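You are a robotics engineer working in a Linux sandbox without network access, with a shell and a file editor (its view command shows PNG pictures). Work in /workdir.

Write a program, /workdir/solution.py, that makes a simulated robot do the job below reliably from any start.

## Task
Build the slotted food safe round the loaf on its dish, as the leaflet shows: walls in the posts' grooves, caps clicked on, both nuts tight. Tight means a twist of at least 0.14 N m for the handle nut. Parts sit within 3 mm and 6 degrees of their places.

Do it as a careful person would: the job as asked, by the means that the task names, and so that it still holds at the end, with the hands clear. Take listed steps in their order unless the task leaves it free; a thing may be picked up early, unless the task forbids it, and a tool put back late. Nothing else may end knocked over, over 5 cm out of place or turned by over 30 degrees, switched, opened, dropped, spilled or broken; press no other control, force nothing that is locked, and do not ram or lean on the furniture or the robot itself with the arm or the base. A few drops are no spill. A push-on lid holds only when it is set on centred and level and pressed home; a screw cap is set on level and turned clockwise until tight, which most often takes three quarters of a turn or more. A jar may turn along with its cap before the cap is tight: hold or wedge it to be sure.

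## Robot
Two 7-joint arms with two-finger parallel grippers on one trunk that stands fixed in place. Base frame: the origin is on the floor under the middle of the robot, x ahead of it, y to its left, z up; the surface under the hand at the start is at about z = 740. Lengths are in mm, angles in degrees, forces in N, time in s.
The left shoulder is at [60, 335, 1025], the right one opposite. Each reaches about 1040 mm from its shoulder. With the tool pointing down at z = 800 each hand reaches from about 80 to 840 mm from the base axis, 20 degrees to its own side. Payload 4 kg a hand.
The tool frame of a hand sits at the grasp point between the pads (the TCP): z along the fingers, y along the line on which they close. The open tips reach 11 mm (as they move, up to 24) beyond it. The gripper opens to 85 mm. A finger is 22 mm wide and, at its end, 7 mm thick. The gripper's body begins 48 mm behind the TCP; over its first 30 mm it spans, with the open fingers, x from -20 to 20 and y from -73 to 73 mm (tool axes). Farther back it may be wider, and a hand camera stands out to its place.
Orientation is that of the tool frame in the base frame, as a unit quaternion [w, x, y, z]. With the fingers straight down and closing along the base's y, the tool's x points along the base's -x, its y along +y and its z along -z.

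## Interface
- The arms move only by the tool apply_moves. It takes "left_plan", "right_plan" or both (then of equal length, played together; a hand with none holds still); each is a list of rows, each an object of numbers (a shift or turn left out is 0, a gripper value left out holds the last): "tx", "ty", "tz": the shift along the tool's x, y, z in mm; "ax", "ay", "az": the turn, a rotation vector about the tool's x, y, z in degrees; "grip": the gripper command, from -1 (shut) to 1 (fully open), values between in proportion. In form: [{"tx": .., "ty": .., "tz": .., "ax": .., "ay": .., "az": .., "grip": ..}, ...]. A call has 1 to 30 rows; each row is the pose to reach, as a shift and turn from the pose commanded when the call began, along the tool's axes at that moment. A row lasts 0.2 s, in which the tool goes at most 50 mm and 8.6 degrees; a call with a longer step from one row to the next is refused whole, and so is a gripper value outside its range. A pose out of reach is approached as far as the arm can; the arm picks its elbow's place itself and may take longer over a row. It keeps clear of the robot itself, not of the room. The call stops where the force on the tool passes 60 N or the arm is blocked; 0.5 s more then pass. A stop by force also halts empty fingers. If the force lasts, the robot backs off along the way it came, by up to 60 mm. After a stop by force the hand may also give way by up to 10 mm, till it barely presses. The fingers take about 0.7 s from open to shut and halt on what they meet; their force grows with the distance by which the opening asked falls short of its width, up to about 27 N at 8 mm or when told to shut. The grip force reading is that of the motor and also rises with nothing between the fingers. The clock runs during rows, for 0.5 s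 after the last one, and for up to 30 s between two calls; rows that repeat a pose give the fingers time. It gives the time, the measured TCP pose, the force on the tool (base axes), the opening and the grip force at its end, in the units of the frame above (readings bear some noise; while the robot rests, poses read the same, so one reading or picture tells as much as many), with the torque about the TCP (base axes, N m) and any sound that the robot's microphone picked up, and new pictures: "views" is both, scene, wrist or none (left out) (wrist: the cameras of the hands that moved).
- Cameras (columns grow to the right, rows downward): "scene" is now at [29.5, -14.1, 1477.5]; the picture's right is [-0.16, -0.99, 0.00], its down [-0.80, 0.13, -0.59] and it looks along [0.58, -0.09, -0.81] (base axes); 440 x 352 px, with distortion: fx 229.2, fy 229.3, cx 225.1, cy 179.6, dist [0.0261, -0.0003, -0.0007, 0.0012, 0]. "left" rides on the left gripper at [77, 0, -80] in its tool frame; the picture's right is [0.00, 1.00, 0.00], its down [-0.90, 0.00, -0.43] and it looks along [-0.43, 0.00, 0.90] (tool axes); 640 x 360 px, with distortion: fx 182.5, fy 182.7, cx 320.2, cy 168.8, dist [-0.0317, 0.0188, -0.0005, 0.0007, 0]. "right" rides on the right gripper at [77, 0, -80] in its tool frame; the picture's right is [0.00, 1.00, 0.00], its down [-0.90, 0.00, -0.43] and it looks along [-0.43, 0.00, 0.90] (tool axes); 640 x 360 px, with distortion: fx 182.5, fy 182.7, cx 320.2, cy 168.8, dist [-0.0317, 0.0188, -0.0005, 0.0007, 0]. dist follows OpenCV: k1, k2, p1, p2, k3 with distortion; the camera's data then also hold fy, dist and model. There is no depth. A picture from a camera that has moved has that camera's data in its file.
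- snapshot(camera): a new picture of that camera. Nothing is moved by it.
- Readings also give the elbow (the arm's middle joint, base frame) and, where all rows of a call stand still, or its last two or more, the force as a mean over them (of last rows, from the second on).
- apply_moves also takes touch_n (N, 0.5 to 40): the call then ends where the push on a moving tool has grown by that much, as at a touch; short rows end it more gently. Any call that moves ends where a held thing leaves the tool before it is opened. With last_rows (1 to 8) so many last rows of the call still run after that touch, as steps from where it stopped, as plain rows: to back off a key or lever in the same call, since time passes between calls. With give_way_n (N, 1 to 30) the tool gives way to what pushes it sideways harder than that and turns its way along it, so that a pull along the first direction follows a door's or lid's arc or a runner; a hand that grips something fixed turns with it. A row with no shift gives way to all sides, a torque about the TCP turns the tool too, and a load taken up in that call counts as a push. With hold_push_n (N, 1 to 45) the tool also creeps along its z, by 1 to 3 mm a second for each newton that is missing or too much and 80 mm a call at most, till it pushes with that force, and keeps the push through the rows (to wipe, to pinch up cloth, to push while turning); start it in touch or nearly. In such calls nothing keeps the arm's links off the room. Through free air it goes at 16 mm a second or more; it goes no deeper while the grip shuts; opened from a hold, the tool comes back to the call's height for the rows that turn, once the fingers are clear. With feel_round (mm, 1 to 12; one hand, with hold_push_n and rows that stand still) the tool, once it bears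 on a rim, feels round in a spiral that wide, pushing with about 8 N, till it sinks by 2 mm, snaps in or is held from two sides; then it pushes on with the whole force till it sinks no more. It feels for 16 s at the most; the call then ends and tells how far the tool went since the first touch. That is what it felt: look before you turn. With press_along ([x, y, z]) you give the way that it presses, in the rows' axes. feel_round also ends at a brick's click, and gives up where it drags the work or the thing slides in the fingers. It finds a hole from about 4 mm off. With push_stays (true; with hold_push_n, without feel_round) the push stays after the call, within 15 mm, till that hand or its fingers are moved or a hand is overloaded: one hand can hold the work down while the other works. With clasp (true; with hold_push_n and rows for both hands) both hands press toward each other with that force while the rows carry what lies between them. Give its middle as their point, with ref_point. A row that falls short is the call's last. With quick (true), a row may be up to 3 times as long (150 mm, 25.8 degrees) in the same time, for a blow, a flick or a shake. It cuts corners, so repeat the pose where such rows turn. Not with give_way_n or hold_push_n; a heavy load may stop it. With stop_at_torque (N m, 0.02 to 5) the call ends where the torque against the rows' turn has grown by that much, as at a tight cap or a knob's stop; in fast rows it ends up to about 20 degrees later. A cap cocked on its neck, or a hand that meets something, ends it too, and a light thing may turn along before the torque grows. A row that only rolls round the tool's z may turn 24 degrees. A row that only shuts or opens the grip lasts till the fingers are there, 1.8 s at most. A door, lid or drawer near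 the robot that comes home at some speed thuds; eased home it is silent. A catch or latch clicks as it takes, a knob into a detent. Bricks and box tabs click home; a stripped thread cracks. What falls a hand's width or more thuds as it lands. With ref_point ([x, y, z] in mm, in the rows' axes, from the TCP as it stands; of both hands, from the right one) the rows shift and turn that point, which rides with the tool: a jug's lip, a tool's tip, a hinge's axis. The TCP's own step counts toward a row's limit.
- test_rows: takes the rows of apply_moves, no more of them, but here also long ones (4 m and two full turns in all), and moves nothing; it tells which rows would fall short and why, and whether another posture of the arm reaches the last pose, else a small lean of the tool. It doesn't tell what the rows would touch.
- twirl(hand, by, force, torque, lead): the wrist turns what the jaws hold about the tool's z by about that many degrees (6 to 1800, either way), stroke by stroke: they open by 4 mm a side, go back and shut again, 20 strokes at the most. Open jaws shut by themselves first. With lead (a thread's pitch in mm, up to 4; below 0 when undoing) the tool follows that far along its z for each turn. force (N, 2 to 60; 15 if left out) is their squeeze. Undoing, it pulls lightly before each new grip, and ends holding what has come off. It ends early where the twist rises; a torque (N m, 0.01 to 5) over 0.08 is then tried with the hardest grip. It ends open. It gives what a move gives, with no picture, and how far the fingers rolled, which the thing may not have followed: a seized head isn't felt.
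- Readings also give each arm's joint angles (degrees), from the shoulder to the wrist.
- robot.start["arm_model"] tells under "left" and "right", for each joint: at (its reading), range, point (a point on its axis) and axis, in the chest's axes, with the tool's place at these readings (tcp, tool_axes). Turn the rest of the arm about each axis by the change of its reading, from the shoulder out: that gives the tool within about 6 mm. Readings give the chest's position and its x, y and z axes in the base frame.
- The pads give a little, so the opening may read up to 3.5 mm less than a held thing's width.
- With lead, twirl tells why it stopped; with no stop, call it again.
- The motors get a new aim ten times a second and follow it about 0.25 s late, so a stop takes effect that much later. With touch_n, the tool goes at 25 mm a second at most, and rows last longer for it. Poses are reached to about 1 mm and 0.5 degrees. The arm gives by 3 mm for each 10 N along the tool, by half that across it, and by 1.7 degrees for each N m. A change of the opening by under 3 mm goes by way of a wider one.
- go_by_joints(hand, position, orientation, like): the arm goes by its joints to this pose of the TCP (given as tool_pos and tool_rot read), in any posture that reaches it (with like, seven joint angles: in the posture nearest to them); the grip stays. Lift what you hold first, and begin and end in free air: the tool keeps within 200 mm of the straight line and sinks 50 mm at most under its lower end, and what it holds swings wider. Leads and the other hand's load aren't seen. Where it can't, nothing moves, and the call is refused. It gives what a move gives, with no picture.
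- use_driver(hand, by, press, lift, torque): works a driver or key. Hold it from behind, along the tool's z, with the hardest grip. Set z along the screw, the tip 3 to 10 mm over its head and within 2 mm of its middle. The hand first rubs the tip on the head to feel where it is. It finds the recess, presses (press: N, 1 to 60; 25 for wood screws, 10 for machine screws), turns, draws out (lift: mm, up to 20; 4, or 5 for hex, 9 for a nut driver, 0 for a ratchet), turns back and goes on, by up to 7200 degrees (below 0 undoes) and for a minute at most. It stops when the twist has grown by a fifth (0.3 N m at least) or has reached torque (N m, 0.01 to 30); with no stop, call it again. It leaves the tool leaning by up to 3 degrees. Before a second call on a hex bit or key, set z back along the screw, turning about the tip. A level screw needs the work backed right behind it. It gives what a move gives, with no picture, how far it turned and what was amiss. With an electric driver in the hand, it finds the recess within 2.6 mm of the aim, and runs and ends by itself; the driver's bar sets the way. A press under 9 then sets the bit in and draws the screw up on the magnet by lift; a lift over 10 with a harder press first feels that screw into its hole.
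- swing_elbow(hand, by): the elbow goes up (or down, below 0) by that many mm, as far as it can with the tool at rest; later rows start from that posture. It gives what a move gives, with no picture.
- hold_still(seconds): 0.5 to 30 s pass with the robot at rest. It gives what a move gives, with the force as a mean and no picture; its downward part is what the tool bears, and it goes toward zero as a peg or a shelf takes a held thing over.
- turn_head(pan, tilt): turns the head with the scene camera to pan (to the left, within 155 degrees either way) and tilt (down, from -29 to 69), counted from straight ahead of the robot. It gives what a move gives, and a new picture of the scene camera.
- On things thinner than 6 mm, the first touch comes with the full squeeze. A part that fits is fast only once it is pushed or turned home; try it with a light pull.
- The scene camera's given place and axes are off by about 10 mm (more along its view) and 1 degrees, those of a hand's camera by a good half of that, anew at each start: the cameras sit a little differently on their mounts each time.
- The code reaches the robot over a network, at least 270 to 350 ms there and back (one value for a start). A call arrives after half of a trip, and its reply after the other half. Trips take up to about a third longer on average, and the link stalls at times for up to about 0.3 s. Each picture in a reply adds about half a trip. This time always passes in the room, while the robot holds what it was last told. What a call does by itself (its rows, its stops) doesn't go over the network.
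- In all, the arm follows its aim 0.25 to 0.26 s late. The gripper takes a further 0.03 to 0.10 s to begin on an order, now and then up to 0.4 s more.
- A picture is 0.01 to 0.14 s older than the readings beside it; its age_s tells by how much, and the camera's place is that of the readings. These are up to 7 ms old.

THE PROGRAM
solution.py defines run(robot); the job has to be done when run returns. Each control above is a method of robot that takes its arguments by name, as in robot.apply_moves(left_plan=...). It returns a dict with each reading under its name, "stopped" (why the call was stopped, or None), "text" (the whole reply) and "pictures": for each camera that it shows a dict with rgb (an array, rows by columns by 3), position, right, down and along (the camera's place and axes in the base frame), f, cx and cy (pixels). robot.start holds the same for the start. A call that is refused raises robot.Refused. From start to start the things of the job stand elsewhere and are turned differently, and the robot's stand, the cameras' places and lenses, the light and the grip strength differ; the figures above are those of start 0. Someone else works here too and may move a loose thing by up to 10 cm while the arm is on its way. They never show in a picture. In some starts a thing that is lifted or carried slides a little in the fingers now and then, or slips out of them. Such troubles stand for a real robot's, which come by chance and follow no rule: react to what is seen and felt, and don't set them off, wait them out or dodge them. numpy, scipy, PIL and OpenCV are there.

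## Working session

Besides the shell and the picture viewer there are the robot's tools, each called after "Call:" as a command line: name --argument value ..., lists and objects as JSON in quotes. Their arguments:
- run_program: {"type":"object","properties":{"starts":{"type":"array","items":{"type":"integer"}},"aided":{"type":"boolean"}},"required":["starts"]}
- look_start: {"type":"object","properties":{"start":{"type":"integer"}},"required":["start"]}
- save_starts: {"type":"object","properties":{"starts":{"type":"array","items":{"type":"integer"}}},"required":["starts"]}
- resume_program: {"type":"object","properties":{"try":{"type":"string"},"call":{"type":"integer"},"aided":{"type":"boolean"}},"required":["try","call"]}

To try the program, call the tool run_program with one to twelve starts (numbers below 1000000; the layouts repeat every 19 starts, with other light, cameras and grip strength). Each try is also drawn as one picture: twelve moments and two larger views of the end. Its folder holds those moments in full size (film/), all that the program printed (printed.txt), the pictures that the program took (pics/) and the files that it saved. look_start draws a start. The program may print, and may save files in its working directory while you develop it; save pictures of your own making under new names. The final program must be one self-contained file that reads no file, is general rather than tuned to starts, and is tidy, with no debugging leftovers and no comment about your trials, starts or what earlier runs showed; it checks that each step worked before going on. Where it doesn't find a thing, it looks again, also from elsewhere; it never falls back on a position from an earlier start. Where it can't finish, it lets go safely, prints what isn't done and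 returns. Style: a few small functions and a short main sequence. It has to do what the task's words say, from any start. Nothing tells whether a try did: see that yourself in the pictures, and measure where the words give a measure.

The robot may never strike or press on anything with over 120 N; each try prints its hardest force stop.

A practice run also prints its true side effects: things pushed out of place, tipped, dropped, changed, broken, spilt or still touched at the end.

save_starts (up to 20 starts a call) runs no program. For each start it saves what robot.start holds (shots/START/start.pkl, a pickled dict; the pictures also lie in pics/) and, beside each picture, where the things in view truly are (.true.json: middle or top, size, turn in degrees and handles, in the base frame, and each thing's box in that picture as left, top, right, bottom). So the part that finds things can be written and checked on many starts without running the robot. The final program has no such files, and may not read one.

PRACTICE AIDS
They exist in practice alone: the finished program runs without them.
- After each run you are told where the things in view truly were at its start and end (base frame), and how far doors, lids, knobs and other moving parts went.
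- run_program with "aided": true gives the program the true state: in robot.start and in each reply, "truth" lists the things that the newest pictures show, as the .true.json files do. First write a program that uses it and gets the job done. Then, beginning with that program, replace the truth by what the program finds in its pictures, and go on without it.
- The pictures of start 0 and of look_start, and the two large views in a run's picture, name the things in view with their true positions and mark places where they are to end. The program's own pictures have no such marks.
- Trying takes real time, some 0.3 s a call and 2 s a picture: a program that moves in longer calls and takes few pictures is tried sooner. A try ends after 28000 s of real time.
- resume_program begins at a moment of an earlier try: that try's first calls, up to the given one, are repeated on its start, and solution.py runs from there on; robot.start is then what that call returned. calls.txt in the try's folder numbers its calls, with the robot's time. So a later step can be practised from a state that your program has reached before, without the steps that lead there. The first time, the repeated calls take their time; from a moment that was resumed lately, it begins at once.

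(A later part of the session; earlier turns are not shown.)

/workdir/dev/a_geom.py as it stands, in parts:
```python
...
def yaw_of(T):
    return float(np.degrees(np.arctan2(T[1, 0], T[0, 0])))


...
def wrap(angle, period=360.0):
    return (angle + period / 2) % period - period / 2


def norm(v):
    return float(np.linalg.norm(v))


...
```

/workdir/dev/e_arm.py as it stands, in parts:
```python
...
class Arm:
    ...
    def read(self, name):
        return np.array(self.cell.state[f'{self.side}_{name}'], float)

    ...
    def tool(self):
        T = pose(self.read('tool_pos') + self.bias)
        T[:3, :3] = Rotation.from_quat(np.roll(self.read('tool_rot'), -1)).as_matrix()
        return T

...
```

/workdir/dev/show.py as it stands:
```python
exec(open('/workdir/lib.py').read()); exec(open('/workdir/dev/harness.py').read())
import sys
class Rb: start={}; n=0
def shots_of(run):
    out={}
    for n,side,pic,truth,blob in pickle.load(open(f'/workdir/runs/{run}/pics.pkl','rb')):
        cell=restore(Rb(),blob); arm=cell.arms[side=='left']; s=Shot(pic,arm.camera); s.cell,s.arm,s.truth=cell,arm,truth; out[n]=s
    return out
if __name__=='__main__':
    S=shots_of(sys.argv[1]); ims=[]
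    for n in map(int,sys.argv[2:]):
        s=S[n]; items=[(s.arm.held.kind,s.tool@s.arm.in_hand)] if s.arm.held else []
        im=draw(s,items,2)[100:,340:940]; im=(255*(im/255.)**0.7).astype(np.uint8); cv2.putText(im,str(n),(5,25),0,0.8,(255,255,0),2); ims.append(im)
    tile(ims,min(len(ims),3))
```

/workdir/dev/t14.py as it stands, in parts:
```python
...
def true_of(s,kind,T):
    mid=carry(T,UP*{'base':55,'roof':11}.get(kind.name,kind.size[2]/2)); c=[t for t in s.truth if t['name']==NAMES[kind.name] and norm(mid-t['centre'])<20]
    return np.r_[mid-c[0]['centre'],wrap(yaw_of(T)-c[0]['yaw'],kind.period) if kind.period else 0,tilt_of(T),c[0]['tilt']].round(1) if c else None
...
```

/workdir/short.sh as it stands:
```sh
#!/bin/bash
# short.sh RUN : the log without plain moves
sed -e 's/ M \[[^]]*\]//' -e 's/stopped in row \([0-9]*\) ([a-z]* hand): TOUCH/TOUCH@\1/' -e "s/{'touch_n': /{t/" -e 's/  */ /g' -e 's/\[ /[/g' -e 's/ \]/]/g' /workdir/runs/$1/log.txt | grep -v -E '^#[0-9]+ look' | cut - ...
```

```bash
cd /workdir && sed -e 's/  */ /g' -e 's/\[ /[/g' -e 's/ \]/]/g' -e "s/'//g" -e 's/left joints allow[^|]*|//; s/right joints allow[^|]*|//' runs/014_start14/log.txt | awk '/CK .* nut on/{f=1} f' | grep -v -E "apply . [135] \[" | cut -c1-290 | head -90
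```

```text
== CK 260 nut on wall 1117 cpu 31
#261 look left
#264 t636 apply l 8 {hold_push_n: 4, stop_at_torque: 0.17} [520.2 -8. 889.7] F [-1.7 0.8 3.6] M [-0.01 0.06 0.05] op 20.40 41.70 
STROKE 0 40.32 [-0.26 -1.11 5.66]
#265 look left
#268 t644 apply l 8 {hold_push_n: 4, stop_at_torque: 0.17} [520.9 -7.6 886.3] F [-0.5 -0.4 2.9] M [0. 0.06 -0.01] op 21.30 41.80 
STROKE 1 39.96 [0.44 -0.78 2.27]
#271 t651 apply l 8 {hold_push_n: 4, stop_at_torque: 0.17} [520.5 -7.9 882.9] F [0.1 0.8 2.4] M [0.04 -0.01 -0.02] op 21.70 41.50 
STROKE 2 40.06 [0.04 -1.08 -1.13]
#274 t658 apply l 8 {hold_push_n: 4, stop_at_torque: 0.17} [520.6 -7.5 881.] F [-0.4 0.2 0.6] M [-0.01 0.03 -0.01] op 21.60 42.30 stopped in row 8 (left hand): the torque grew by the amount asked; the commanded pose is now the measured one
STROKE 3 25.28 [0.14 -0.68 -3.03]
#275 look left
#276 t660 apply l 4 [520.7 -6.9 927.2] F [-0.6 0.4 0.3] M [0.06 0. -0.04] op 33.20 0.10 
#277 look left
 fit roof share 0.96 shift [0.01 -1.47 -0.] turn [0. 0. -0.] at [520.58 -69.48 847.] yaw -89.88
 fit nut share 0.75 shift [-0.11 -0.12 3.56] turn [-0.02 -0.02 -0.] at [520.34 -7.6 860.56] yaw 105.12
#278 t662 go_by l [520.8 -6.9 927.7] F [0.7 -0.2 -0.3] M [0.03 0. -0.02] op 33.20 0.00 
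== CK 278 nut wall 1209 cpu 31
MOVE nut right 0.73 [347.67 160.24 750. 0. 0. 0.] -> [62. 0. 107. 0. 0. 180.] grip 0.00
#279 t668 apply l 24 [331.5 599.4 1030.7] F [-1.4 1.4 -0.1] M [-0.03 0. 0.01] op 33.20 0.20 
#280 t675 apply r 28 [347.2 159.7 821.1] F [-0.5 0.1 0.5] M [-0.02 -0.01 0.01] op 33.80 0.00 
#281 look right
 fit nut share 0.66 shift [-0.15 0.78 0.01] turn [0. 0. 0.] at [347.52 161.03 750.01] yaw 0.00
#282 t678 apply r 10 {touch_n: 6} [347.2 160.7 776.3] F [0.4 -0.1 -0.3] M [0. 0.04 0.03] op 33.80 0.20 
#285 t686 apply r 20 [521. -132.9 909.3] F [-0.5 -0.8 0.4] M [0.01 0. -0.03] op 21.80 41.90 
#286 look right
 fit nut share 0.81 shift [0.01 -0.11 -0.33] turn [-0.57 -0.02 0.] at [520.62 -132.04 882.83] yaw 90.15
 fit roof share 1.00 shift [-0.53 0.24 -0.] turn [0. 0. 0.04] at [520.05 -69.24 847.] yaw -89.84
#288 t691 apply r 10 {touch_n: 6} [520.9 -132.9 889.3] F [0. 0.9 1.6] M [0.02 0.08 -0.01] op 21.80 42.50 stopped in row 8 (right hand): TOUCH
HEIGHT 5.55 off [0.4 -0.52]
== CK 288 nut on wall 1241 cpu 32
#289 look right
#292 t702 twirl r {by: 80, force: 30, torque: 0.17, lead: 1.5} [520.9 -132.2 889.2] F [0.4 0.3 0.5] M [0. -0.02 -0.02] op 32.40 0.10 fingers rolled=80.0 strokes=2
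 TEXT fingers rolled: 80.0 | strokes: 2
STROKE 0 39.85 [0.41 0.15 5.48]
#293 look right
#295 t713 twirl r {by: 80, force: 30, torque: 0.17, lead: 1.5} [520.9 -132.1 888.6] F [-0.1 0.5 0.2] M [0. 0. 0.] op 32.40 0.10 fingers rolled=80.0 strokes=2
 TEXT fingers rolled: 80.0 | strokes: 2
STROKE 1 40.10 [0.37 0.25 4.85]
#297 t722 twirl r {by: 80, force: 30, torque: 0.17, lead: 1.5} [521.1 -131.7 888.5] F [-0.2 -0.2 -1.4] M [0.02 0.01 -0.05] op 31.60 0.00 fingers rolled=80.0 strokes=2
 TEXT fingers rolled: 80.0 | strokes: 2
STROKE 2 40.10 [0.57 0.65 4.75]
#299 t732 twirl r {by: 80, force: 30, torque: 0.17, lead: 1.5} [520.8 -131.6 887.6] F [-0.2 0. 0.7] M [-0.02 0.01 0.02] op 32.60 0.00 fingers rolled=80.0 strokes=2
 TEXT fingers rolled: 80.0 | strokes: 2
STROKE 3 40.00 [0.27 0.75 3.85]
#301 t742 twirl r {by: 80, force: 30, torque: 0.17, lead: 1.5} [520.4 -131.5 888.4] F [-0.7 -0.5 0.9] M [0. -0.03 -0.03] op 32.80 0.10 fingers rolled=80.0 strokes=2
 TEXT fingers rolled: 80.0 | strokes: 2
STROKE 4 40.00 [-0.13 0.85 4.65]
#302 look right
#304 t752 twirl r {by: 80, force: 30, torque: 0.17, lead: 1.5} [520.2 -131.7 887.9] F [1.1 -0.6 0.5] M [-0.02 0.01 -0.02] op 32.40 0.00 fingers rolled=80.0 strokes=2
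 TEXT fingers rolled: 80.0 | strokes: 2
STROKE 5 40.00 [-0.32 0.65 4.12]
#306 t762 twirl r {by: 80, force: 30, torque: 0.17, lead: 1.5} [520.4 -132. 887.7] F [0.1 -0.6 -0.5] M [-0.01 0. 0.] op 32.20 0.00 fingers rolled=80.0 strokes=2
 TEXT fingers rolled: 80.0 | strokes: 2
STROKE 6 40.00 [-0.12 0.35 3.92]
#308 t772 twirl r {by: 80, force: 30, torque: 0.17, lead: 1.5} [520.3 -132.4 887.4] F [-0.1 -0.6 0.4] M [-0.01 -0.02 -0.02] op 32.60 0.10 fingers rolled=80.0 strokes=2
 TEXT fingers rolled: 80.0 | strokes: 2
STROKE 7 40.11 [-0.22 -0.05 3.62]
#310 t782 twirl r {by: 80, force: 30, torque: 0.17, lead: 1.5} [520.5 -131.8 887.2] F [-0.8 -0.3 0.3] M [0.01 0.01 0.01] op 33.00 0.00 fingers rolled=80.0 strokes=2
 TEXT fingers rolled: 80.0 | strokes: 2
STROKE 8 39.85 [-0.02 0.55 3.42]
#311 look right
#313 t792 twirl r {by: 80, force: 30, torque: 0.17, lead: 1.5} [520.2 -132.1 887.] F [-0.8 0. 0.5] M [0.01 -0.02 -0.02] op 32.20 0.00 fingers rolled=80.0 strokes=2
 TEXT fingers rolled: 80.0 | strokes: 2
STROKE 9 40.26 [-0.3 0.21 3.19]
#315 t802 twirl r {by: 80, force: 30, torque: 0.17, lead: 1.5} [520.7 -131.9 886.5] F [-1.2 0.1 0.9] M [0. -0.03 0.01] op 31.20 0.10 fingers rolled=80.0 strokes=2
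 TEXT fingers rolled: 80.0 | strokes: 2
STROKE 10 39.59 [0.2 0.41 2.69]
#317 t812 twirl r {by: 80, force: 30, torque: 0.17, lead: 1.5} [520.8 -132.1 886.1] F [0.2 -0.3 -0.1] M [0.01 -0.01 0.] op 32.10 0.00 fingers rolled=80.0 strokes=2
 TEXT fingers rolled: 80.0 | strokes: 2
STROKE 11 40.11 [0.3 0.21 2.29]
#319 t821 twirl r {by: 80, force: 30, torque: 0.17, lead: 1.5} [520.7 -132.1 886.1] F [-0.5 -0.3 -0.6] M [0.01 0.04 0.02] op 33.00 0.00 fingers rolled=80.0 strokes=2
 TEXT fingers rolled: 80.0 | strokes: 2
STROKE 12 40.21 [0.2 0.21 2.29]
#320 look right
#322 t832 twirl r {by: 80, force: 30, torque: 0.17, lead: 1.5} [520.8 -132.2 885.9] F [0. -1.6 -0.2] M [0. 0.01 0.02] op 32.40 0.00 fingers rolled=80.0 strokes=2
 TEXT fingers rolled: 80.0 | strokes: 2
STROKE 13 40.10 [0.27 0.09 2.07]
#324 look right
#325 t837 apply r 4 [521.2 -132.3 930.8] F [1.1 0.6 -0.3] M [-0.01 0. 0.] op 33.70 0.00 
#326 look right
 fit roof share 0.86 shift [0.75 -0.38 -0.] turn [0. 0. -0.33] at [520.8 -69.62 847.] yaw -90.17
 fit nut share 0.85 shift [0.13 -0.1 2.18] turn [0.03 -0. -0.] at [520.75 -131.72 859.18] yaw 89.83
#327 t838 go_by r [521.2 -132.3 930.9] F [0. 0.2 -0.6] M [0. -0.02 0.01] op 33.70 0.00 
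== CK 327 nut wall 1619 cpu 32
== CK 327 end wall 1619 cpu 32
```

```bash
cd /workdir && cat > dev/hist.py <<'E'
exec(open('/workdir/dev/t14.py').read().split("if __name__=='__main__':\n  S=prep")[0])
S=shots_of(sys.argv[1]); last=None
for n,s in S.items():
    if n<28: continue
    c=s.cell.base[:2,3]; out={}
    for t in s.truth:
        if t['name']=='corner post' and abs(t['centre'][2]-804.5)<3 and norm(t['centre'][:2]-c)<120: out[tuple(np.sign(t['centre'][:2]-c).astype(int))]=f"{wrap(t['yaw'],90):3.0f}"
    b=[t for t in s.truth if t['name']=='food safe base']
    h=''
    if s.arm.held:
        p=s.arm.held; h=f"{p.kind.name} assumed-true {true_of(s,p.kind,s.tool@s.arm.in_hand)}"
    print(n,s.arm.side[0],[out.get(k,'  .') for k in ((1,1),(1,-1),(-1,-1),(-1,1))],'base',(b[0]['centre'][:2],b[0]['yaw']) if b else '', 'est',c,round(yaw_of(s.cell.base),1),h)
E
python3 dev/hist.py 014_start14 | sed "s/'//g" | cut -c1-170 | head -52
```

```text
29 l [  .,   .,   .,   .] base  est [521.57 -69.99] -90.0 
34 l [  .,   .,   .,   .] base  est [521.57 -69.99] -90.0 dish assumed-true [ 0.2 -0.1  0.1 -0.1  0.4  0. ]
38 l [  .,   .,   .,   .] base  est [521.99 -70.03] -89.9 
43 r [  .,   .,   .,   .] base  est [521.91 -70.25] -89.9 
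49 r [  .,   .,   .,   .] base  est [521.91 -70.25] -89.9 loaf assumed-true [ 0.1 -0.7  1.1 -0.6  0.2  1. ]
53 r [  .,   .,   .,   .] base  est [521.85 -70.21] -89.9 
56 r [  .,   .,   .,   .] base  est [521.84 -69.05] -90.1 
62 r [  .,   .,   .,   .] base  est [521.84 -69.05] -90.1 post assumed-true [ 0.   0.3 -0.4 -0.1  0.1  0. ]
68 r [  .,   0,   .,   .] base  est [521.18 -68.86] -90.2 
73 l [  .,   0,   .,   .] base  est [521.36 -69.21] -90.2 
78 l [  .,   0,   .,   .] base  est [521.36 -69.21] -90.2 post assumed-true [-0.2  0.6 -0.4 -0.1  0.2  0. ]
82 l [  .,   0,   .,   1] base  est [522.21 -69.07] -89.8 
85 l [  .,   0,   .,   1] base  est [521.77 -68.11] -90.2 
90 l [  .,   0,   .,   1] base  est [521.77 -68.11] -90.2 post assumed-true [ 0.1 -0.5  0.  -0.1  0.   0. ]
96 l [  .,   0,   0,   0] base  est [520.64 -69.84] -90.1 
99 l [  .,   0,   0,   0] base  est [520.35 -69.34] -90.5 
105 l [  .,   0,   0,   0] base  est [520.35 -69.34] -90.5 post assumed-true [ 0.3  0.2  0.  -0.2  0.4  0. ]
111 l [  0,   0,   0,   0] base  est [520.1  -68.36] -90.3 
114 l [  0,   0,   0,   0] base  est [520.71 -67.8 ] -90.3 
119 l [  0,   0,   0,   0] base  est [520.71 -67.8 ] -90.3 wall assumed-true [ 0.5  0.2 -0.6 -0.5  0.2  0. ]
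123 l [  0,   0,  -4,   2] base  est [521.3  -68.76] -90.5 
126 l [  0,   0,  -4,   2] base  est [521.04 -68.43] -90.6 
131 l [  0,   0,  -4,   2] base  est [521.04 -68.43] -90.6 wall assumed-true [ 0.6  0.2 -0.1 -0.5  0.3  0. ]
135 l [  0,   8,  -9,   2] base  est [520.35 -69.39] -90.5 
139 r [  0,   8,  -9,   2] base  est [520.57 -69.24] -90.5 
144 r [  0,   8,  -9,   2] base  est [520.57 -69.24] -90.5 wall assumed-true [-0.3  0.3  0.5 -0.3  0.3  0. ]
148 r [  8,   8,  -8,   0] base  est [519.81 -69.24] -90.5 
151 r [  8,   8,  -8,   0] base  est [520.01 -68.31] -90.4 
156 r [  8,   8,  -8,   0] base  est [520.01 -68.31] -90.4 wall assumed-true [-0.9  1.2 -0.7 -0.3  0.2  0. ]
160 r [  2,   1,  -8,   0] base  est [519.22 -67.97] -90.4 
164 r [  2,   1,  -8,   0] base  est [520.73 -68.12] -90.2 
170 r [  2,   1,  -8,   0] base  est [520.73 -68.12] -90.2 roof assumed-true [-0.7  0.7  0.2 -0.3  0.1  0. ]
174 r [  2,   1,  -8,   0] base  est [520.73 -68.12] -90.2 
177 r [  2,   1,  -8,   0] base  est [520.98 -67.9 ] -90.4 
182 r [  2,   1,  -8,   0] base  est [520.98 -67.9 ] -90.4 cap assumed-true [-0.4  0.9  0.3  0.   0.1  0. ]
190 r [  2,   1,  -8,   0] base  est [520.01 -67.34] -90.5 
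193 r [  2,   1,  -8,   0] base  est [519.33 -67.23] -90.4 
198 r [  2,   1,  -8,   0] base  est [519.33 -67.23] -90.4 cap assumed-true [0.4 0.1 0.4 0.  0.5 1. ]
206 r [  2,   1,  -8,   0] base  est [520.78 -67.91] -90.2 
210 l [  2,   1,  -8,   0] base  est [520.71 -67.75] -90.2 
215 l [  2,   1,  -8,   0] base  est [520.71 -67.75] -90.2 cap assumed-true [-0.  -0.3 -0.1  0.   0.2  0. ]
223 l [  2,   1,  -8,   0] base  est [521.09 -67.73] -90.2 
226 l [  2,   1,  -8,   0] base  est [520.75 -67.84] -90.3 
231 l [  2,   1,  -8,   0] base  est [520.75 -67.84] -90.3 cap assumed-true [-0.4 -0.3  0.4  0.   0.3  0. ]
238 l [  2,   1,  -8,   0] base  est [519.44 -68.12] -90.1 
241 l [  2,   1,  -8,   0] base  est [519.23 -68.2 ] -90.1 
246 l [  2,   1,  -8,   0] base  est [519.23 -68.2 ] -90.1 handle assumed-true [ 0.3 -0.1 -1.8 -0.2  0.4  1. ]
250 l [  2,   1,  -8,   0] base  est [520.85 -67.95] -90.1 
253 l [  2,   1,  -8,   0] base  est [520.35 -67.63] -90.2 
258 l [  2,   1,  -8,   0] base  est [520.35 -67.63] -90.2 nut assumed-true [-0.1  0.  -0.7  0.   0.3  0. ]
261 l [  2,   1,  -8,   0] base  est [520.56 -68.01] -89.9 nut assumed-true None
265 l [  2,   1,  -8,  -1] base  est [520.56 -68.01] -89.9 nut assumed-true None
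```

```bash
cd /workdir && ./short.sh 014_start14 170 | awk '/MOVE loaf/{f=1} /MOVE wall/{f=0} f' | grep -v -E "TEXT|CK|go_by" | sed -e 's/{.hold_push.*}/FEEL/' | head -70
```

```text
MOVE loaf right 1.32 [358.9 -486.89 750.74 -0.74 -0.96 83.11] -> [-0. 0. 15. 0. 0. 0.] grip 0.40
#40 t105 apply l 25 [328.4 599.2 1030.2] F [0. -0.2 -0.2] op 16.80 0.10 
#41 t111 apply r 23 [354.4 -500. 1027.4] F [-0.2 0.8 -0.3] op 70.50 0.00 
#42 t114 apply r 9 [360.2 -493.1 831.7] F [0.5 -0.3 -0.6] op 70.50 0.10 
 fit loaf share 0.66 shift [0.87 1.14 -0.21] turn [-1.55 1.35 -0.63] at [359.77 -485.75 750.53] yaw 82.50
#44 t117 apply r 10 {t6} [359.9 -487. 788.1] F [0.6 -0.6 0.1] op 70.50 0.00 
#45 t119 apply r 1 [359.9 -487.1 788.2] F [-0.1 -1.2 0.2] op 51.90 23.80 
#46 t120 apply r 3 [359.2 -488.2 828.8] F [0.5 0.7 -1.6] op 51.90 23.80 
#47 t126 apply r 24 [500.9 -121.8 930.9] F [0.8 0.5 -0.6] op 51.90 24.20 
#48 t129 apply r 8 [523.6 -66.5 830.1] F [-0.4 0.1 -0.6] op 51.90 23.80 
 fit loaf share 0.33 shift [0.12 -1.22 -0.06] turn [0.31 -0.17 -0.02] at [523.16 -68.88 793.02] yaw -89.66
 fit base share 0.77 shift [-0.06 0.04 0.] turn [0. 0. -0.06] at [521.85 -70.21 750.] yaw -89.92
#50 t131 apply r 3 [522.1 -67.6 822.2] F [-0.9 -0.9 -1.1] op 51.90 23.80 
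#51 t134 apply r 11 {t6} [520.2 -68.7 803.9] F [0.7 -0.3 0.] op 51.90 23.80 TOUCH@11
HEIGHT 1.36 off [-1.9 -1.33]
#52 t136 apply r 4 [521.3 -68.4 850.2] F [-0.4 -0.5 0.7] op 70.10 0.00 
 fit base share 0.79 shift [-0.01 1.16 0.] turn [0. 0. -0.13] at [521.84 -69.05 750.] yaw -90.05
 fit loaf share 0.58 shift [-0.98 -0.16 -0.09] turn [-0.35 0.03 0.47] at [520.86 -69.21 764.91] yaw -89.58
MOVE post right 0.04 [336.67 30.09 750. -0. -0. -90.88] -> [75. 75. 12. 0. 0. 180.] grip 0.00
#55 t141 apply r 11 [338.2 29. 873.] F [-0.9 -0.1 0.5] op 33.30 0.10 
 fit post share 0.91 shift [0.02 0.05 -0.01] turn [0. 0. 1.28] at [336.7 30.15 749.99] yaw -89.59
#57 t144 apply r 10 {t6} [336.1 30.8 829.9] F [-0.7 -0.8 -0.4] op 33.30 0.10 
#58 t146 apply r 1 [336.5 30.9 830.1] F [0.1 -0.1 -0.8] op 20.10 41.40 
#59 t148 apply r 3 [336.6 30.7 869.9] F [0. 0.7 -0.2] op 20.10 42.10 
#60 t153 apply r 24 [572.5 -131.3 975.6] F [-0.3 0.4 -0.8] op 20.10 41.70 
#61 t155 apply r 5 [596.2 -144.4 956.3] F [0.4 -0.3 0.3] op 20.10 41.70 
 fit post share 0.87 shift [-0.11 0.78 -0.25] turn [0.25 0.1 -0.02] at [596.02 -141.92 875.83] yaw 89.90
 fit base share 0.87 shift [-0.66 0.19 0.] turn [0. 0. -0.14] at [521.18 -68.86 750.] yaw -90.19
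#63 t157 apply r 3 [597.4 -146.7 943.4] F [0. -0.9 0.3] op 20.10 42.10 
#64 t159 apply r 28 {t6} [595.8 -146.4 940.6] F [-0.4 0.2 -0.2] op 20.10 41.50 TOUCH@5
HEIGHT 98.21 off [-0.35 -0.18]
#65 t169 apply r 3 FEEL [597. -145.6 860.4] F [0.5 0.6 
FELT [0.85 0.62 18.01]
#66 t173 apply r 12 {t6} [597.1 -145.4 842.] F [-0.1 -0.6 0.6] op 20.10 41.60 TOUCH@12
#67 t175 apply r 4 [596.1 -146. 887.1] F [1.1 -0.6 -0.1] op 32.80 0.10 
 fit base share 0.90 shift [0.18 -0.35 0.] turn [0. 0. -0.] at [521.36 -69.21 750.] yaw -90.19
 fit post share 0.75 shift [0.22 0.02 -0.48] turn [-0. 0.15 0.04] at [596.33 -144.44 761.52] yaw 89.85
MOVE post left 0.04 [336.71 -27.79 750. 0. 0. 179.43] -> [-75. -75. 12. 0. 0. -0.] grip 0.00
#70 t183 apply r 25 [341.8 -580.8 1031.1] F [-0.2 0.2 -0.3] op 32.80 0.00 
#71 t184 apply r 3 [330.5 -599.5 1028.9] F [-0.2 0.8 0.] op 32.80 0.00 
#72 t190 apply l 23 [334.8 -28.3 874.1] F [-0.2 0.4 0.6] op 32.70 0.10 
 fit post share 0.86 shift [0.62 -0.36 -0.02] turn [0. 0. 0.76] at [337.33 -28.15 749.98] yaw -179.81
#74 t194 apply l 11 {t6} [338.5 -27.5 828.1] F [0. -0.5 -0.4] op 32.70 0.00 
#75 t195 apply l 1 [338. -27.7 828.4] F [-2. -0.4 -0.3] op 19.90 41.80 
#76 t196 apply l 3 [337.7 -28.2 868.8] F [0.1 0.2 -0.4] op 19.90 41.80 
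#77 t201 apply l 18 [446. 6.5 953.1] F [-0.2 -0.3 -0.6] op 19.90 42.50 
 fit post share 0.90 shift [0.16 0.04 0.18] turn [-0.03 -0.3 0.01] at [446.86 6.65 875.31] yaw -90.05
 fit base share 0.85 shift [0.85 0.13 0.] turn [0. 0. 0.38] at [522.21 -69.07 750.] yaw -89.81
#79 t203 apply l 3 [446.5 4.8 940.9] F [0.1 0.2 -0.7] op 19.90 42.10 
#80 t210 apply l 27 {t6} [446.4 6.3 840.1] F [-0.1 0.8 1.4] op 19.90 41.50 TOUCH@27
HEIGHT -0.05 off [-0.15 0.84]
#81 t212 apply l 4 [445.5 5.7 885.3] F [0.5 -0.1 0.8] op 32.90 0.20 
 fit base share 0.82 shift [-0.43 0.96 0.] turn [0. 0. -0.44] at [521.77 -68.11 750.] yaw -90.25
 fit post share 0.81 shift [-0.07 -0.41 0.26] turn [0.08 -0.12 -0.09] at [447.03 6.81 762.26] yaw -90.33
MOVE post left 0.05 [336.83 -86.06 750. 0. 0. 90.7] -> [75. -75. 12. 0. 0. 90.] grip 0.00
#84 t218 apply l 17 [335.7 -86.1 873.8] F [-0.2 -0.8 0.4] op 32.90 0.00 
 fit post share 0.77 shift [0.37 0.13 -0.02] turn [0. 0. -0.48] at [337.2 -85.94 749.98] yaw 90.22
#86 t221 apply l 10 {t6} [336.8 -86.3 829.1] F [-0.1 0.3 -0.1] op 32.90 0.10 
#87 t223 apply l 1 [336.5 -86.6 829.6] F [1. 0.7 0.1] op 19.80 42.00 
#88 t224 apply l 3 [336.2 -86.7 868.8] F [0. -0.4 -0.3] op 19.80 42.50 
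#89 t229 apply l 18 [446.5 -142.5 955.5] F [0.8 0.6 -0.6] op 19.80 42.00 
 fit post share 0.72 shift [0.21 0.05 -0.16] turn [0.04 0.25 0.03] at [447.32 -142.45 875.38] yaw -0.08
 fit base share 0.98 shift [-1.13 -1.73 0.] turn [0. 0. 0.12] at [520.64 -69.84 750.] yaw -90.13
#91 t231 apply l 3 [444.6 -144.7 943.4] F [0.3 0. -0.9] op 19.80 41.90 
#92 t233 apply l 28 {t6} [444.4 -145.1 940.6] F [-0.4 1. 1.] op 19.80 42.00 TOUCH@5
HEIGHT 98.76 off [0.11 -0.27]
#93 t244 apply l 3 FEEL [444.2 -142. 860.9] F [0.1 0.6
FELT [-0.09 2.83 19.06]
#94 t248 apply l 12 {t6} [444.3 -142.8 841.6] F [0.5 0.5 -0.2] op 19.80 42.10 TOUCH@12
#95 t250 apply l 4 [443.7 -142.7 886.2] F [-0.2 0.3 0.2] op 32.70 0.10 
```

```bash
cd /workdir && ls && wc -l dev/*.py && cat dev/a_geom.py dev/b_shapes.py
```

```text
build.py
cam.py
data
dev
lib.py
mont.py
pics
runs
short.sh
shots
solution.py
start0
up.py
v
   79 dev/a_geom.py
  119 dev/b_shapes.py
  282 dev/c_vision.py
   55 dev/cal0.py
   15 dev/col.py
   20 dev/e1.py
   50 dev/e2.py
   38 dev/e3.py
  158 dev/e_arm.py
   64 dev/f_cell.py
   90 dev/g_plan.py
   92 dev/h_steps.py
   75 dev/harness.py
   12 dev/hist.py
    8 dev/m1.py
   35 dev/shapefit.py
   14 dev/show.py
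    9 dev/t1.py
   14 dev/t10.py
   32 dev/t11.py
   22 dev/t12.py
   14 dev/t13.py
   27 dev/t14.py
   12 dev/t15.py
   20 dev/t2.py
   31 dev/t3.py
   14 dev/t4.py
   37 dev/t5.py
   27 dev/t6.py
   20 dev/t7.py
   27 dev/t8.py
   13 dev/t9.py
   37 dev/x0.py
   11 dev/x1.py
   42 dev/x2.py
   16 dev/z_survey.py
 1631 total
"""Builds the slotted food safe round the loaf, in the order of the leaflet."""
import itertools
from dataclasses import dataclass
from functools import cache, cached_property

import cv2
import numpy as np
from scipy.optimize import least_squares, linear_sum_assignment
from scipy.spatial.transform import Rotation

UP = np.array([0.0, 0.0, 1.0])


class Trouble(Exception):
    """A step did not work out."""


# ---------------------------------------------------------------- poses (4 x 4 matrices; mm and degrees)

def pose(shift=(0, 0, 0), turn=(0, 0, 0)):
    T = np.eye(4)
    T[:3, :3] = Rotation.from_rotvec(np.radians(np.asarray(turn, float))).as_matrix()
    T[:3, 3] = shift
    return T


def flat(point, yaw=0.0):
    return pose(point, (0, 0, yaw))


def inv(T):
    return np.linalg.inv(T)


def carry(T, points):
    return np.asarray(points, float) @ T[:3, :3].T + T[:3, 3]


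def turn_of(T):
    return np.degrees(Rotation.from_matrix(T[:3, :3]).as_rotvec())


def yaw_of(T):
    return float(np.degrees(np.arctan2(T[1, 0], T[0, 0])))


def tilt_of(T):
    return between(T[:3, 2], UP)


def wrap(angle, period=360.0):
    return (angle + period / 2) % period - period / 2


def norm(v):
    return float(np.linalg.norm(v))


def between(a, b):
    return np.degrees(np.arctan2(np.linalg.norm(np.cross(a, b), axis=-1), (a * b).sum(-1)))


def gap(A, B):
    """Level distance between two poses."""
    return norm((A - B)[:2, 3])


def moved(T, shift):
    return pose(shift) @ T


def raised(T, height):
    return moved(T, height * UP)


def pointing_down(point, yaw=0.0, lean=0.0):
    """Tool pose; at yaw 0 the camera is on the robot's side, and a lean above 0 lowers it."""
    return flat(point, yaw) @ pose(turn=(0, 180 - lean, 0))


# ---------------------------------------------------------------- the parts (origin in the middle of the underside)

def ring(radius, z, x=0.0, y=0.0, corners=24):
    a = np.linspace(0, 2 * np.pi, corners, endpoint=False)
    return np.c_[x + radius * np.cos(a), y + radius * np.sin(a), np.full(corners, float(z))]


def slab(length, width, levels, radius=0.0, x=0.0):
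    """Corners of a block with rounded upright edges."""
    a = np.radians(np.linspace(0, 90, 5 if radius else 1))
    arc = np.c_[length / 2 - radius + radius * np.cos(a), width / 2 - radius + radius * np.sin(a)]
    return np.array([(x + sx * u, sy * v, z) for u, v in arc for sx in (1, -1) for sy in (1, -1) for z in levels])


def block(low, high, step):
    """Points on the faces of a box."""
    axes = [np.linspace(a, b, max(2, int(np.ceil((b - a) / step)) + 1)) for a, b in zip(low, high)]
    points = np.stack(np.meshgrid(*axes, indexing='ij'), -1).reshape(-1, 3)
    return points[(np.isclose(points, low) | np.isclose(points, high)).any(1)]


def box(length, width, low, high, x=0.0, y=0.0):
    return np.array([(x - length / 2, y - width / 2, low), (x + length / 2, y + width / 2, high)])


@dataclass(eq=False)
class Kind:
    """A sort of part."""
    name: str
    boxes: list                     # the room that it takes
    colour: str = ''
    period: float = 180             # the turn after which it looks the same
    pieces: list = ()               # convex pieces that make its outline
    holes: list = ()
    patches: list = ()              # level patches that give it away: colour, height, length, width, free rim
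    marks: list = ()                # dark places that tell its quarter turns apart
    loose: tuple = ()               # how far a rough find may be off, along and about its axes

    @cached_property
    def size(self):
        return np.ptp(np.vstack(self.boxes), axis=0)

    @cached_property
    def skin(self):
        return np.vstack([block(low, high, 12) for low, high in self.boxes])


@dataclass(eq=False)
class Part:
    kind: Kind
    at: np.ndarray
    fitted: bool = False

    def distance(self, points):
        """How far the nearest of the points is from the part; below 0 inside it."""
        local = carry(inv(self.at), points)
        over = np.array([np.maximum(low - local, local - high) for low, high in self.kind.boxes])
        return (np.linalg.norm(np.maximum(over, 0), axis=-1) + np.minimum(over.max(-1), 0)).min()

    def hides(self, eye, points):
        """Which of the points lie behind the part."""
        eye, points = carry(inv(self.at), eye), carry(inv(self.at), points)
        t = (np.array(self.kind.boxes)[:, :, None] + np.array([-0.7, 0.7])[:, None, None] - eye) / (points - eye + 1e-9)
        enter, leave = t.min(1).max(-1), t.max(1).min(-1)
        return ((enter < leave) & (leave > 0) & (enter < 0.985)).any(0)


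TABLE, BOARD = 740.0, 750.0
PITCH, PLATE, ROD_TOP, STUD, STUD_TOP = 75.0, 12.0, 110.0, 62.0, 22.0
CORNERS = [(PITCH, PITCH), (-PITCH, PITCH), (-PITCH, -PITCH), (PITCH, -PITCH)]

PADS = Kind('pads', [], 'dark',
            pieces=[np.r_[slab(22, 6.5, (-26.1, 8.3)), slab(15.8, 6.5, (11.4,))] + (0, y, 0) for y in (-45.95, 45.95)])
ROD = Kind('rod', [box(6, 6, 0, ROD_TOP)])
STANDS = {'wall': Kind('rack', [box(120, 20, 0, 25)]), 'post': Kind('pin', [box(4, 4, 0, 35)])}
PLANK = Kind('board', [box(880, 380, 0, 10)], 'wood', pieces=[slab(880, 380, (0, 10))],
             patches=[('wood', 0, 880, 380, 15)], loose=(15, 15, 0, 0, 0, 2))
BASE = Kind('base', [box(180, 180, 0, PLATE)], 'green', loose=(20, 20, 0, 0, 0, 10), patches=[('green', PLATE, 180, 180, 15)],
            pieces=[slab(179, 179, (10.8,))],
            marks=[p for s in (-1, 1) for u in range(-16, 17, 4) for p in ((61 * s, u, 13), (u, 45 * s, 13))])
LEAFLET = Kind('leaflet', [box(420, 6, 0, 297)], 'white', 360, [block((-210, -1, 0), (210, 1, 297), 30)],
               patches=[('white', -5, 420, 24, 20)], loose=(15, 10, 0, 1, 0, 2))
DISH = Kind('dish', [box(116, 84, 0, 16)], 'white', patches=[('white', 12, 116, 84, 12)], loose=(8, 8, 3, 0, 0, 6),
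            pieces=[np.r_[slab(114, 82, (11,), 9), slab(116, 84, (14, 15), 9.5), slab(113, 81, (16.3,), 8)]])
LOAF = Kind('loaf', [box(96, 52, 0, 40)], 'brown', patches=[('brown', 30, 96, 52, 20)], loose=(8, 8, 4, 3, 3, 10),
            pieces=[np.r_[slab(96, 52, (1,), 4), slab(94, 50.5, (36,), 5), slab(90, 46.5, (39,), 5)]])
POST = Kind('post', [box(20, 20, 0, 85)], 'green', 360, [slab(20, 20, (0, 85), 1.5), slab(20, 20, (85,), 1.5)], loose=(6, 6, 1, 0, 0, 20),
            patches=[('green', 40, 18, 18, 15), ('green', 78, 18, 18, 15)], marks=[(8, 0, 85), (0, 8, 85)])
WALL = Kind('wall', [box(137, 3, 0, 84)], 'white', pieces=[np.r_[slab(137, 3, (3, 81)), slab(131, 3, (0, 84))]],
            patches=[('rim', 83, 134, 4, 6)], loose=(5, 3, 0, 3, 0, 3))
ROOF = Kind('roof', [box(180, 180, 0, 4), box(36, 14, 4, 16)] + [box(6, 6, 4, STUD_TOP, x) for x in (-STUD, STUD)], 'white',
            pieces=[slab(179.8, 179.8, (0, 4), 8)], loose=(6, 6, 1, 0.5, 0.5, 4),
            holes=[ring(3.85, 4, x, y) for x, y in CORNERS], patches=[('white', 3, 180, 180, 12)],
            marks=[(x, y, 4) for x in (-14, 0, 14) for y in (-64, -47, -30, 30, 47, 64)])
CAP = Kind('cap', [box(17, 17, 0, 16)], 'green', 0, [np.r_[ring(8, 0), ring(8.5, 10.5), ring(8.5, 12.8), ring(4.8, 16)]],
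           patches=[('green', 3, 12, 12, 20)], loose=(6, 6, 8, 0, 0, 0))
HANDLE = Kind('handle', [box(50, 20, 0, 6, x) for x in (-48, 48)] + [box(74, 12, 39, 51)] + [box(12, 12, 6, 39, x) for x in (-31, 31)],
              'green', loose=(8, 6, 8, 2, 5, 5), holes=[ring(3.6, 6, x) for x in (-STUD, STUD)],
              pieces=[slab(50, 20, (0, 6), 4, x) for x in (-48, 48)]
              + [np.vstack([carry(pose((x, 0, 45), (0, 90, 0)), ring(5.8, 0)) for x in (-20, 20)])],
              patches=[('green', 0, 140, 16, 14), ('green', 40, 60, 9, 10)])
NUT = Kind('nut', [box(21, 21, 0, 12)], 'yellow', 0, [np.r_[ring(10.4, 0), ring(10.4, 12)]],
           [ring(3, 12)], [('yellow', 1, 16, 16, 20)], loose=(6, 6, 8, 0, 0, 0))
KIT = {WALL: 4, POST: 4, ROOF: 1, DISH: 1, LOAF: 1, HANDLE: 1, CAP: 4, NUT: 2}


def tip(opening):
    """How far the fingertips reach beyond the TCP."""
    return float(np.sqrt(61.6 ** 2 - (min(opening, 85) / 2 - 4.8) ** 2) - 37.3)


@cache
def hand(opening):
    """The gripper, its camera and the wrist, in the tool frame."""
    w, e = opening / 2, tip(opening)
    finger = [(15.8, 0, 6.5, e - 3, e), (22, 0, 6.5, e - 38, e - 3), (16, 6.5, 12.5, e - 40, e - 11), (26, 0, 33, e - 62, e - 42)]
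    return Kind('hand', [box(length, b - a, low, high, 0, side * (w + (a + b) / 2)) for length, a, b, low, high in finger for side in (-1, 1)]
                + [box(40, 146, -80, -52)])
```

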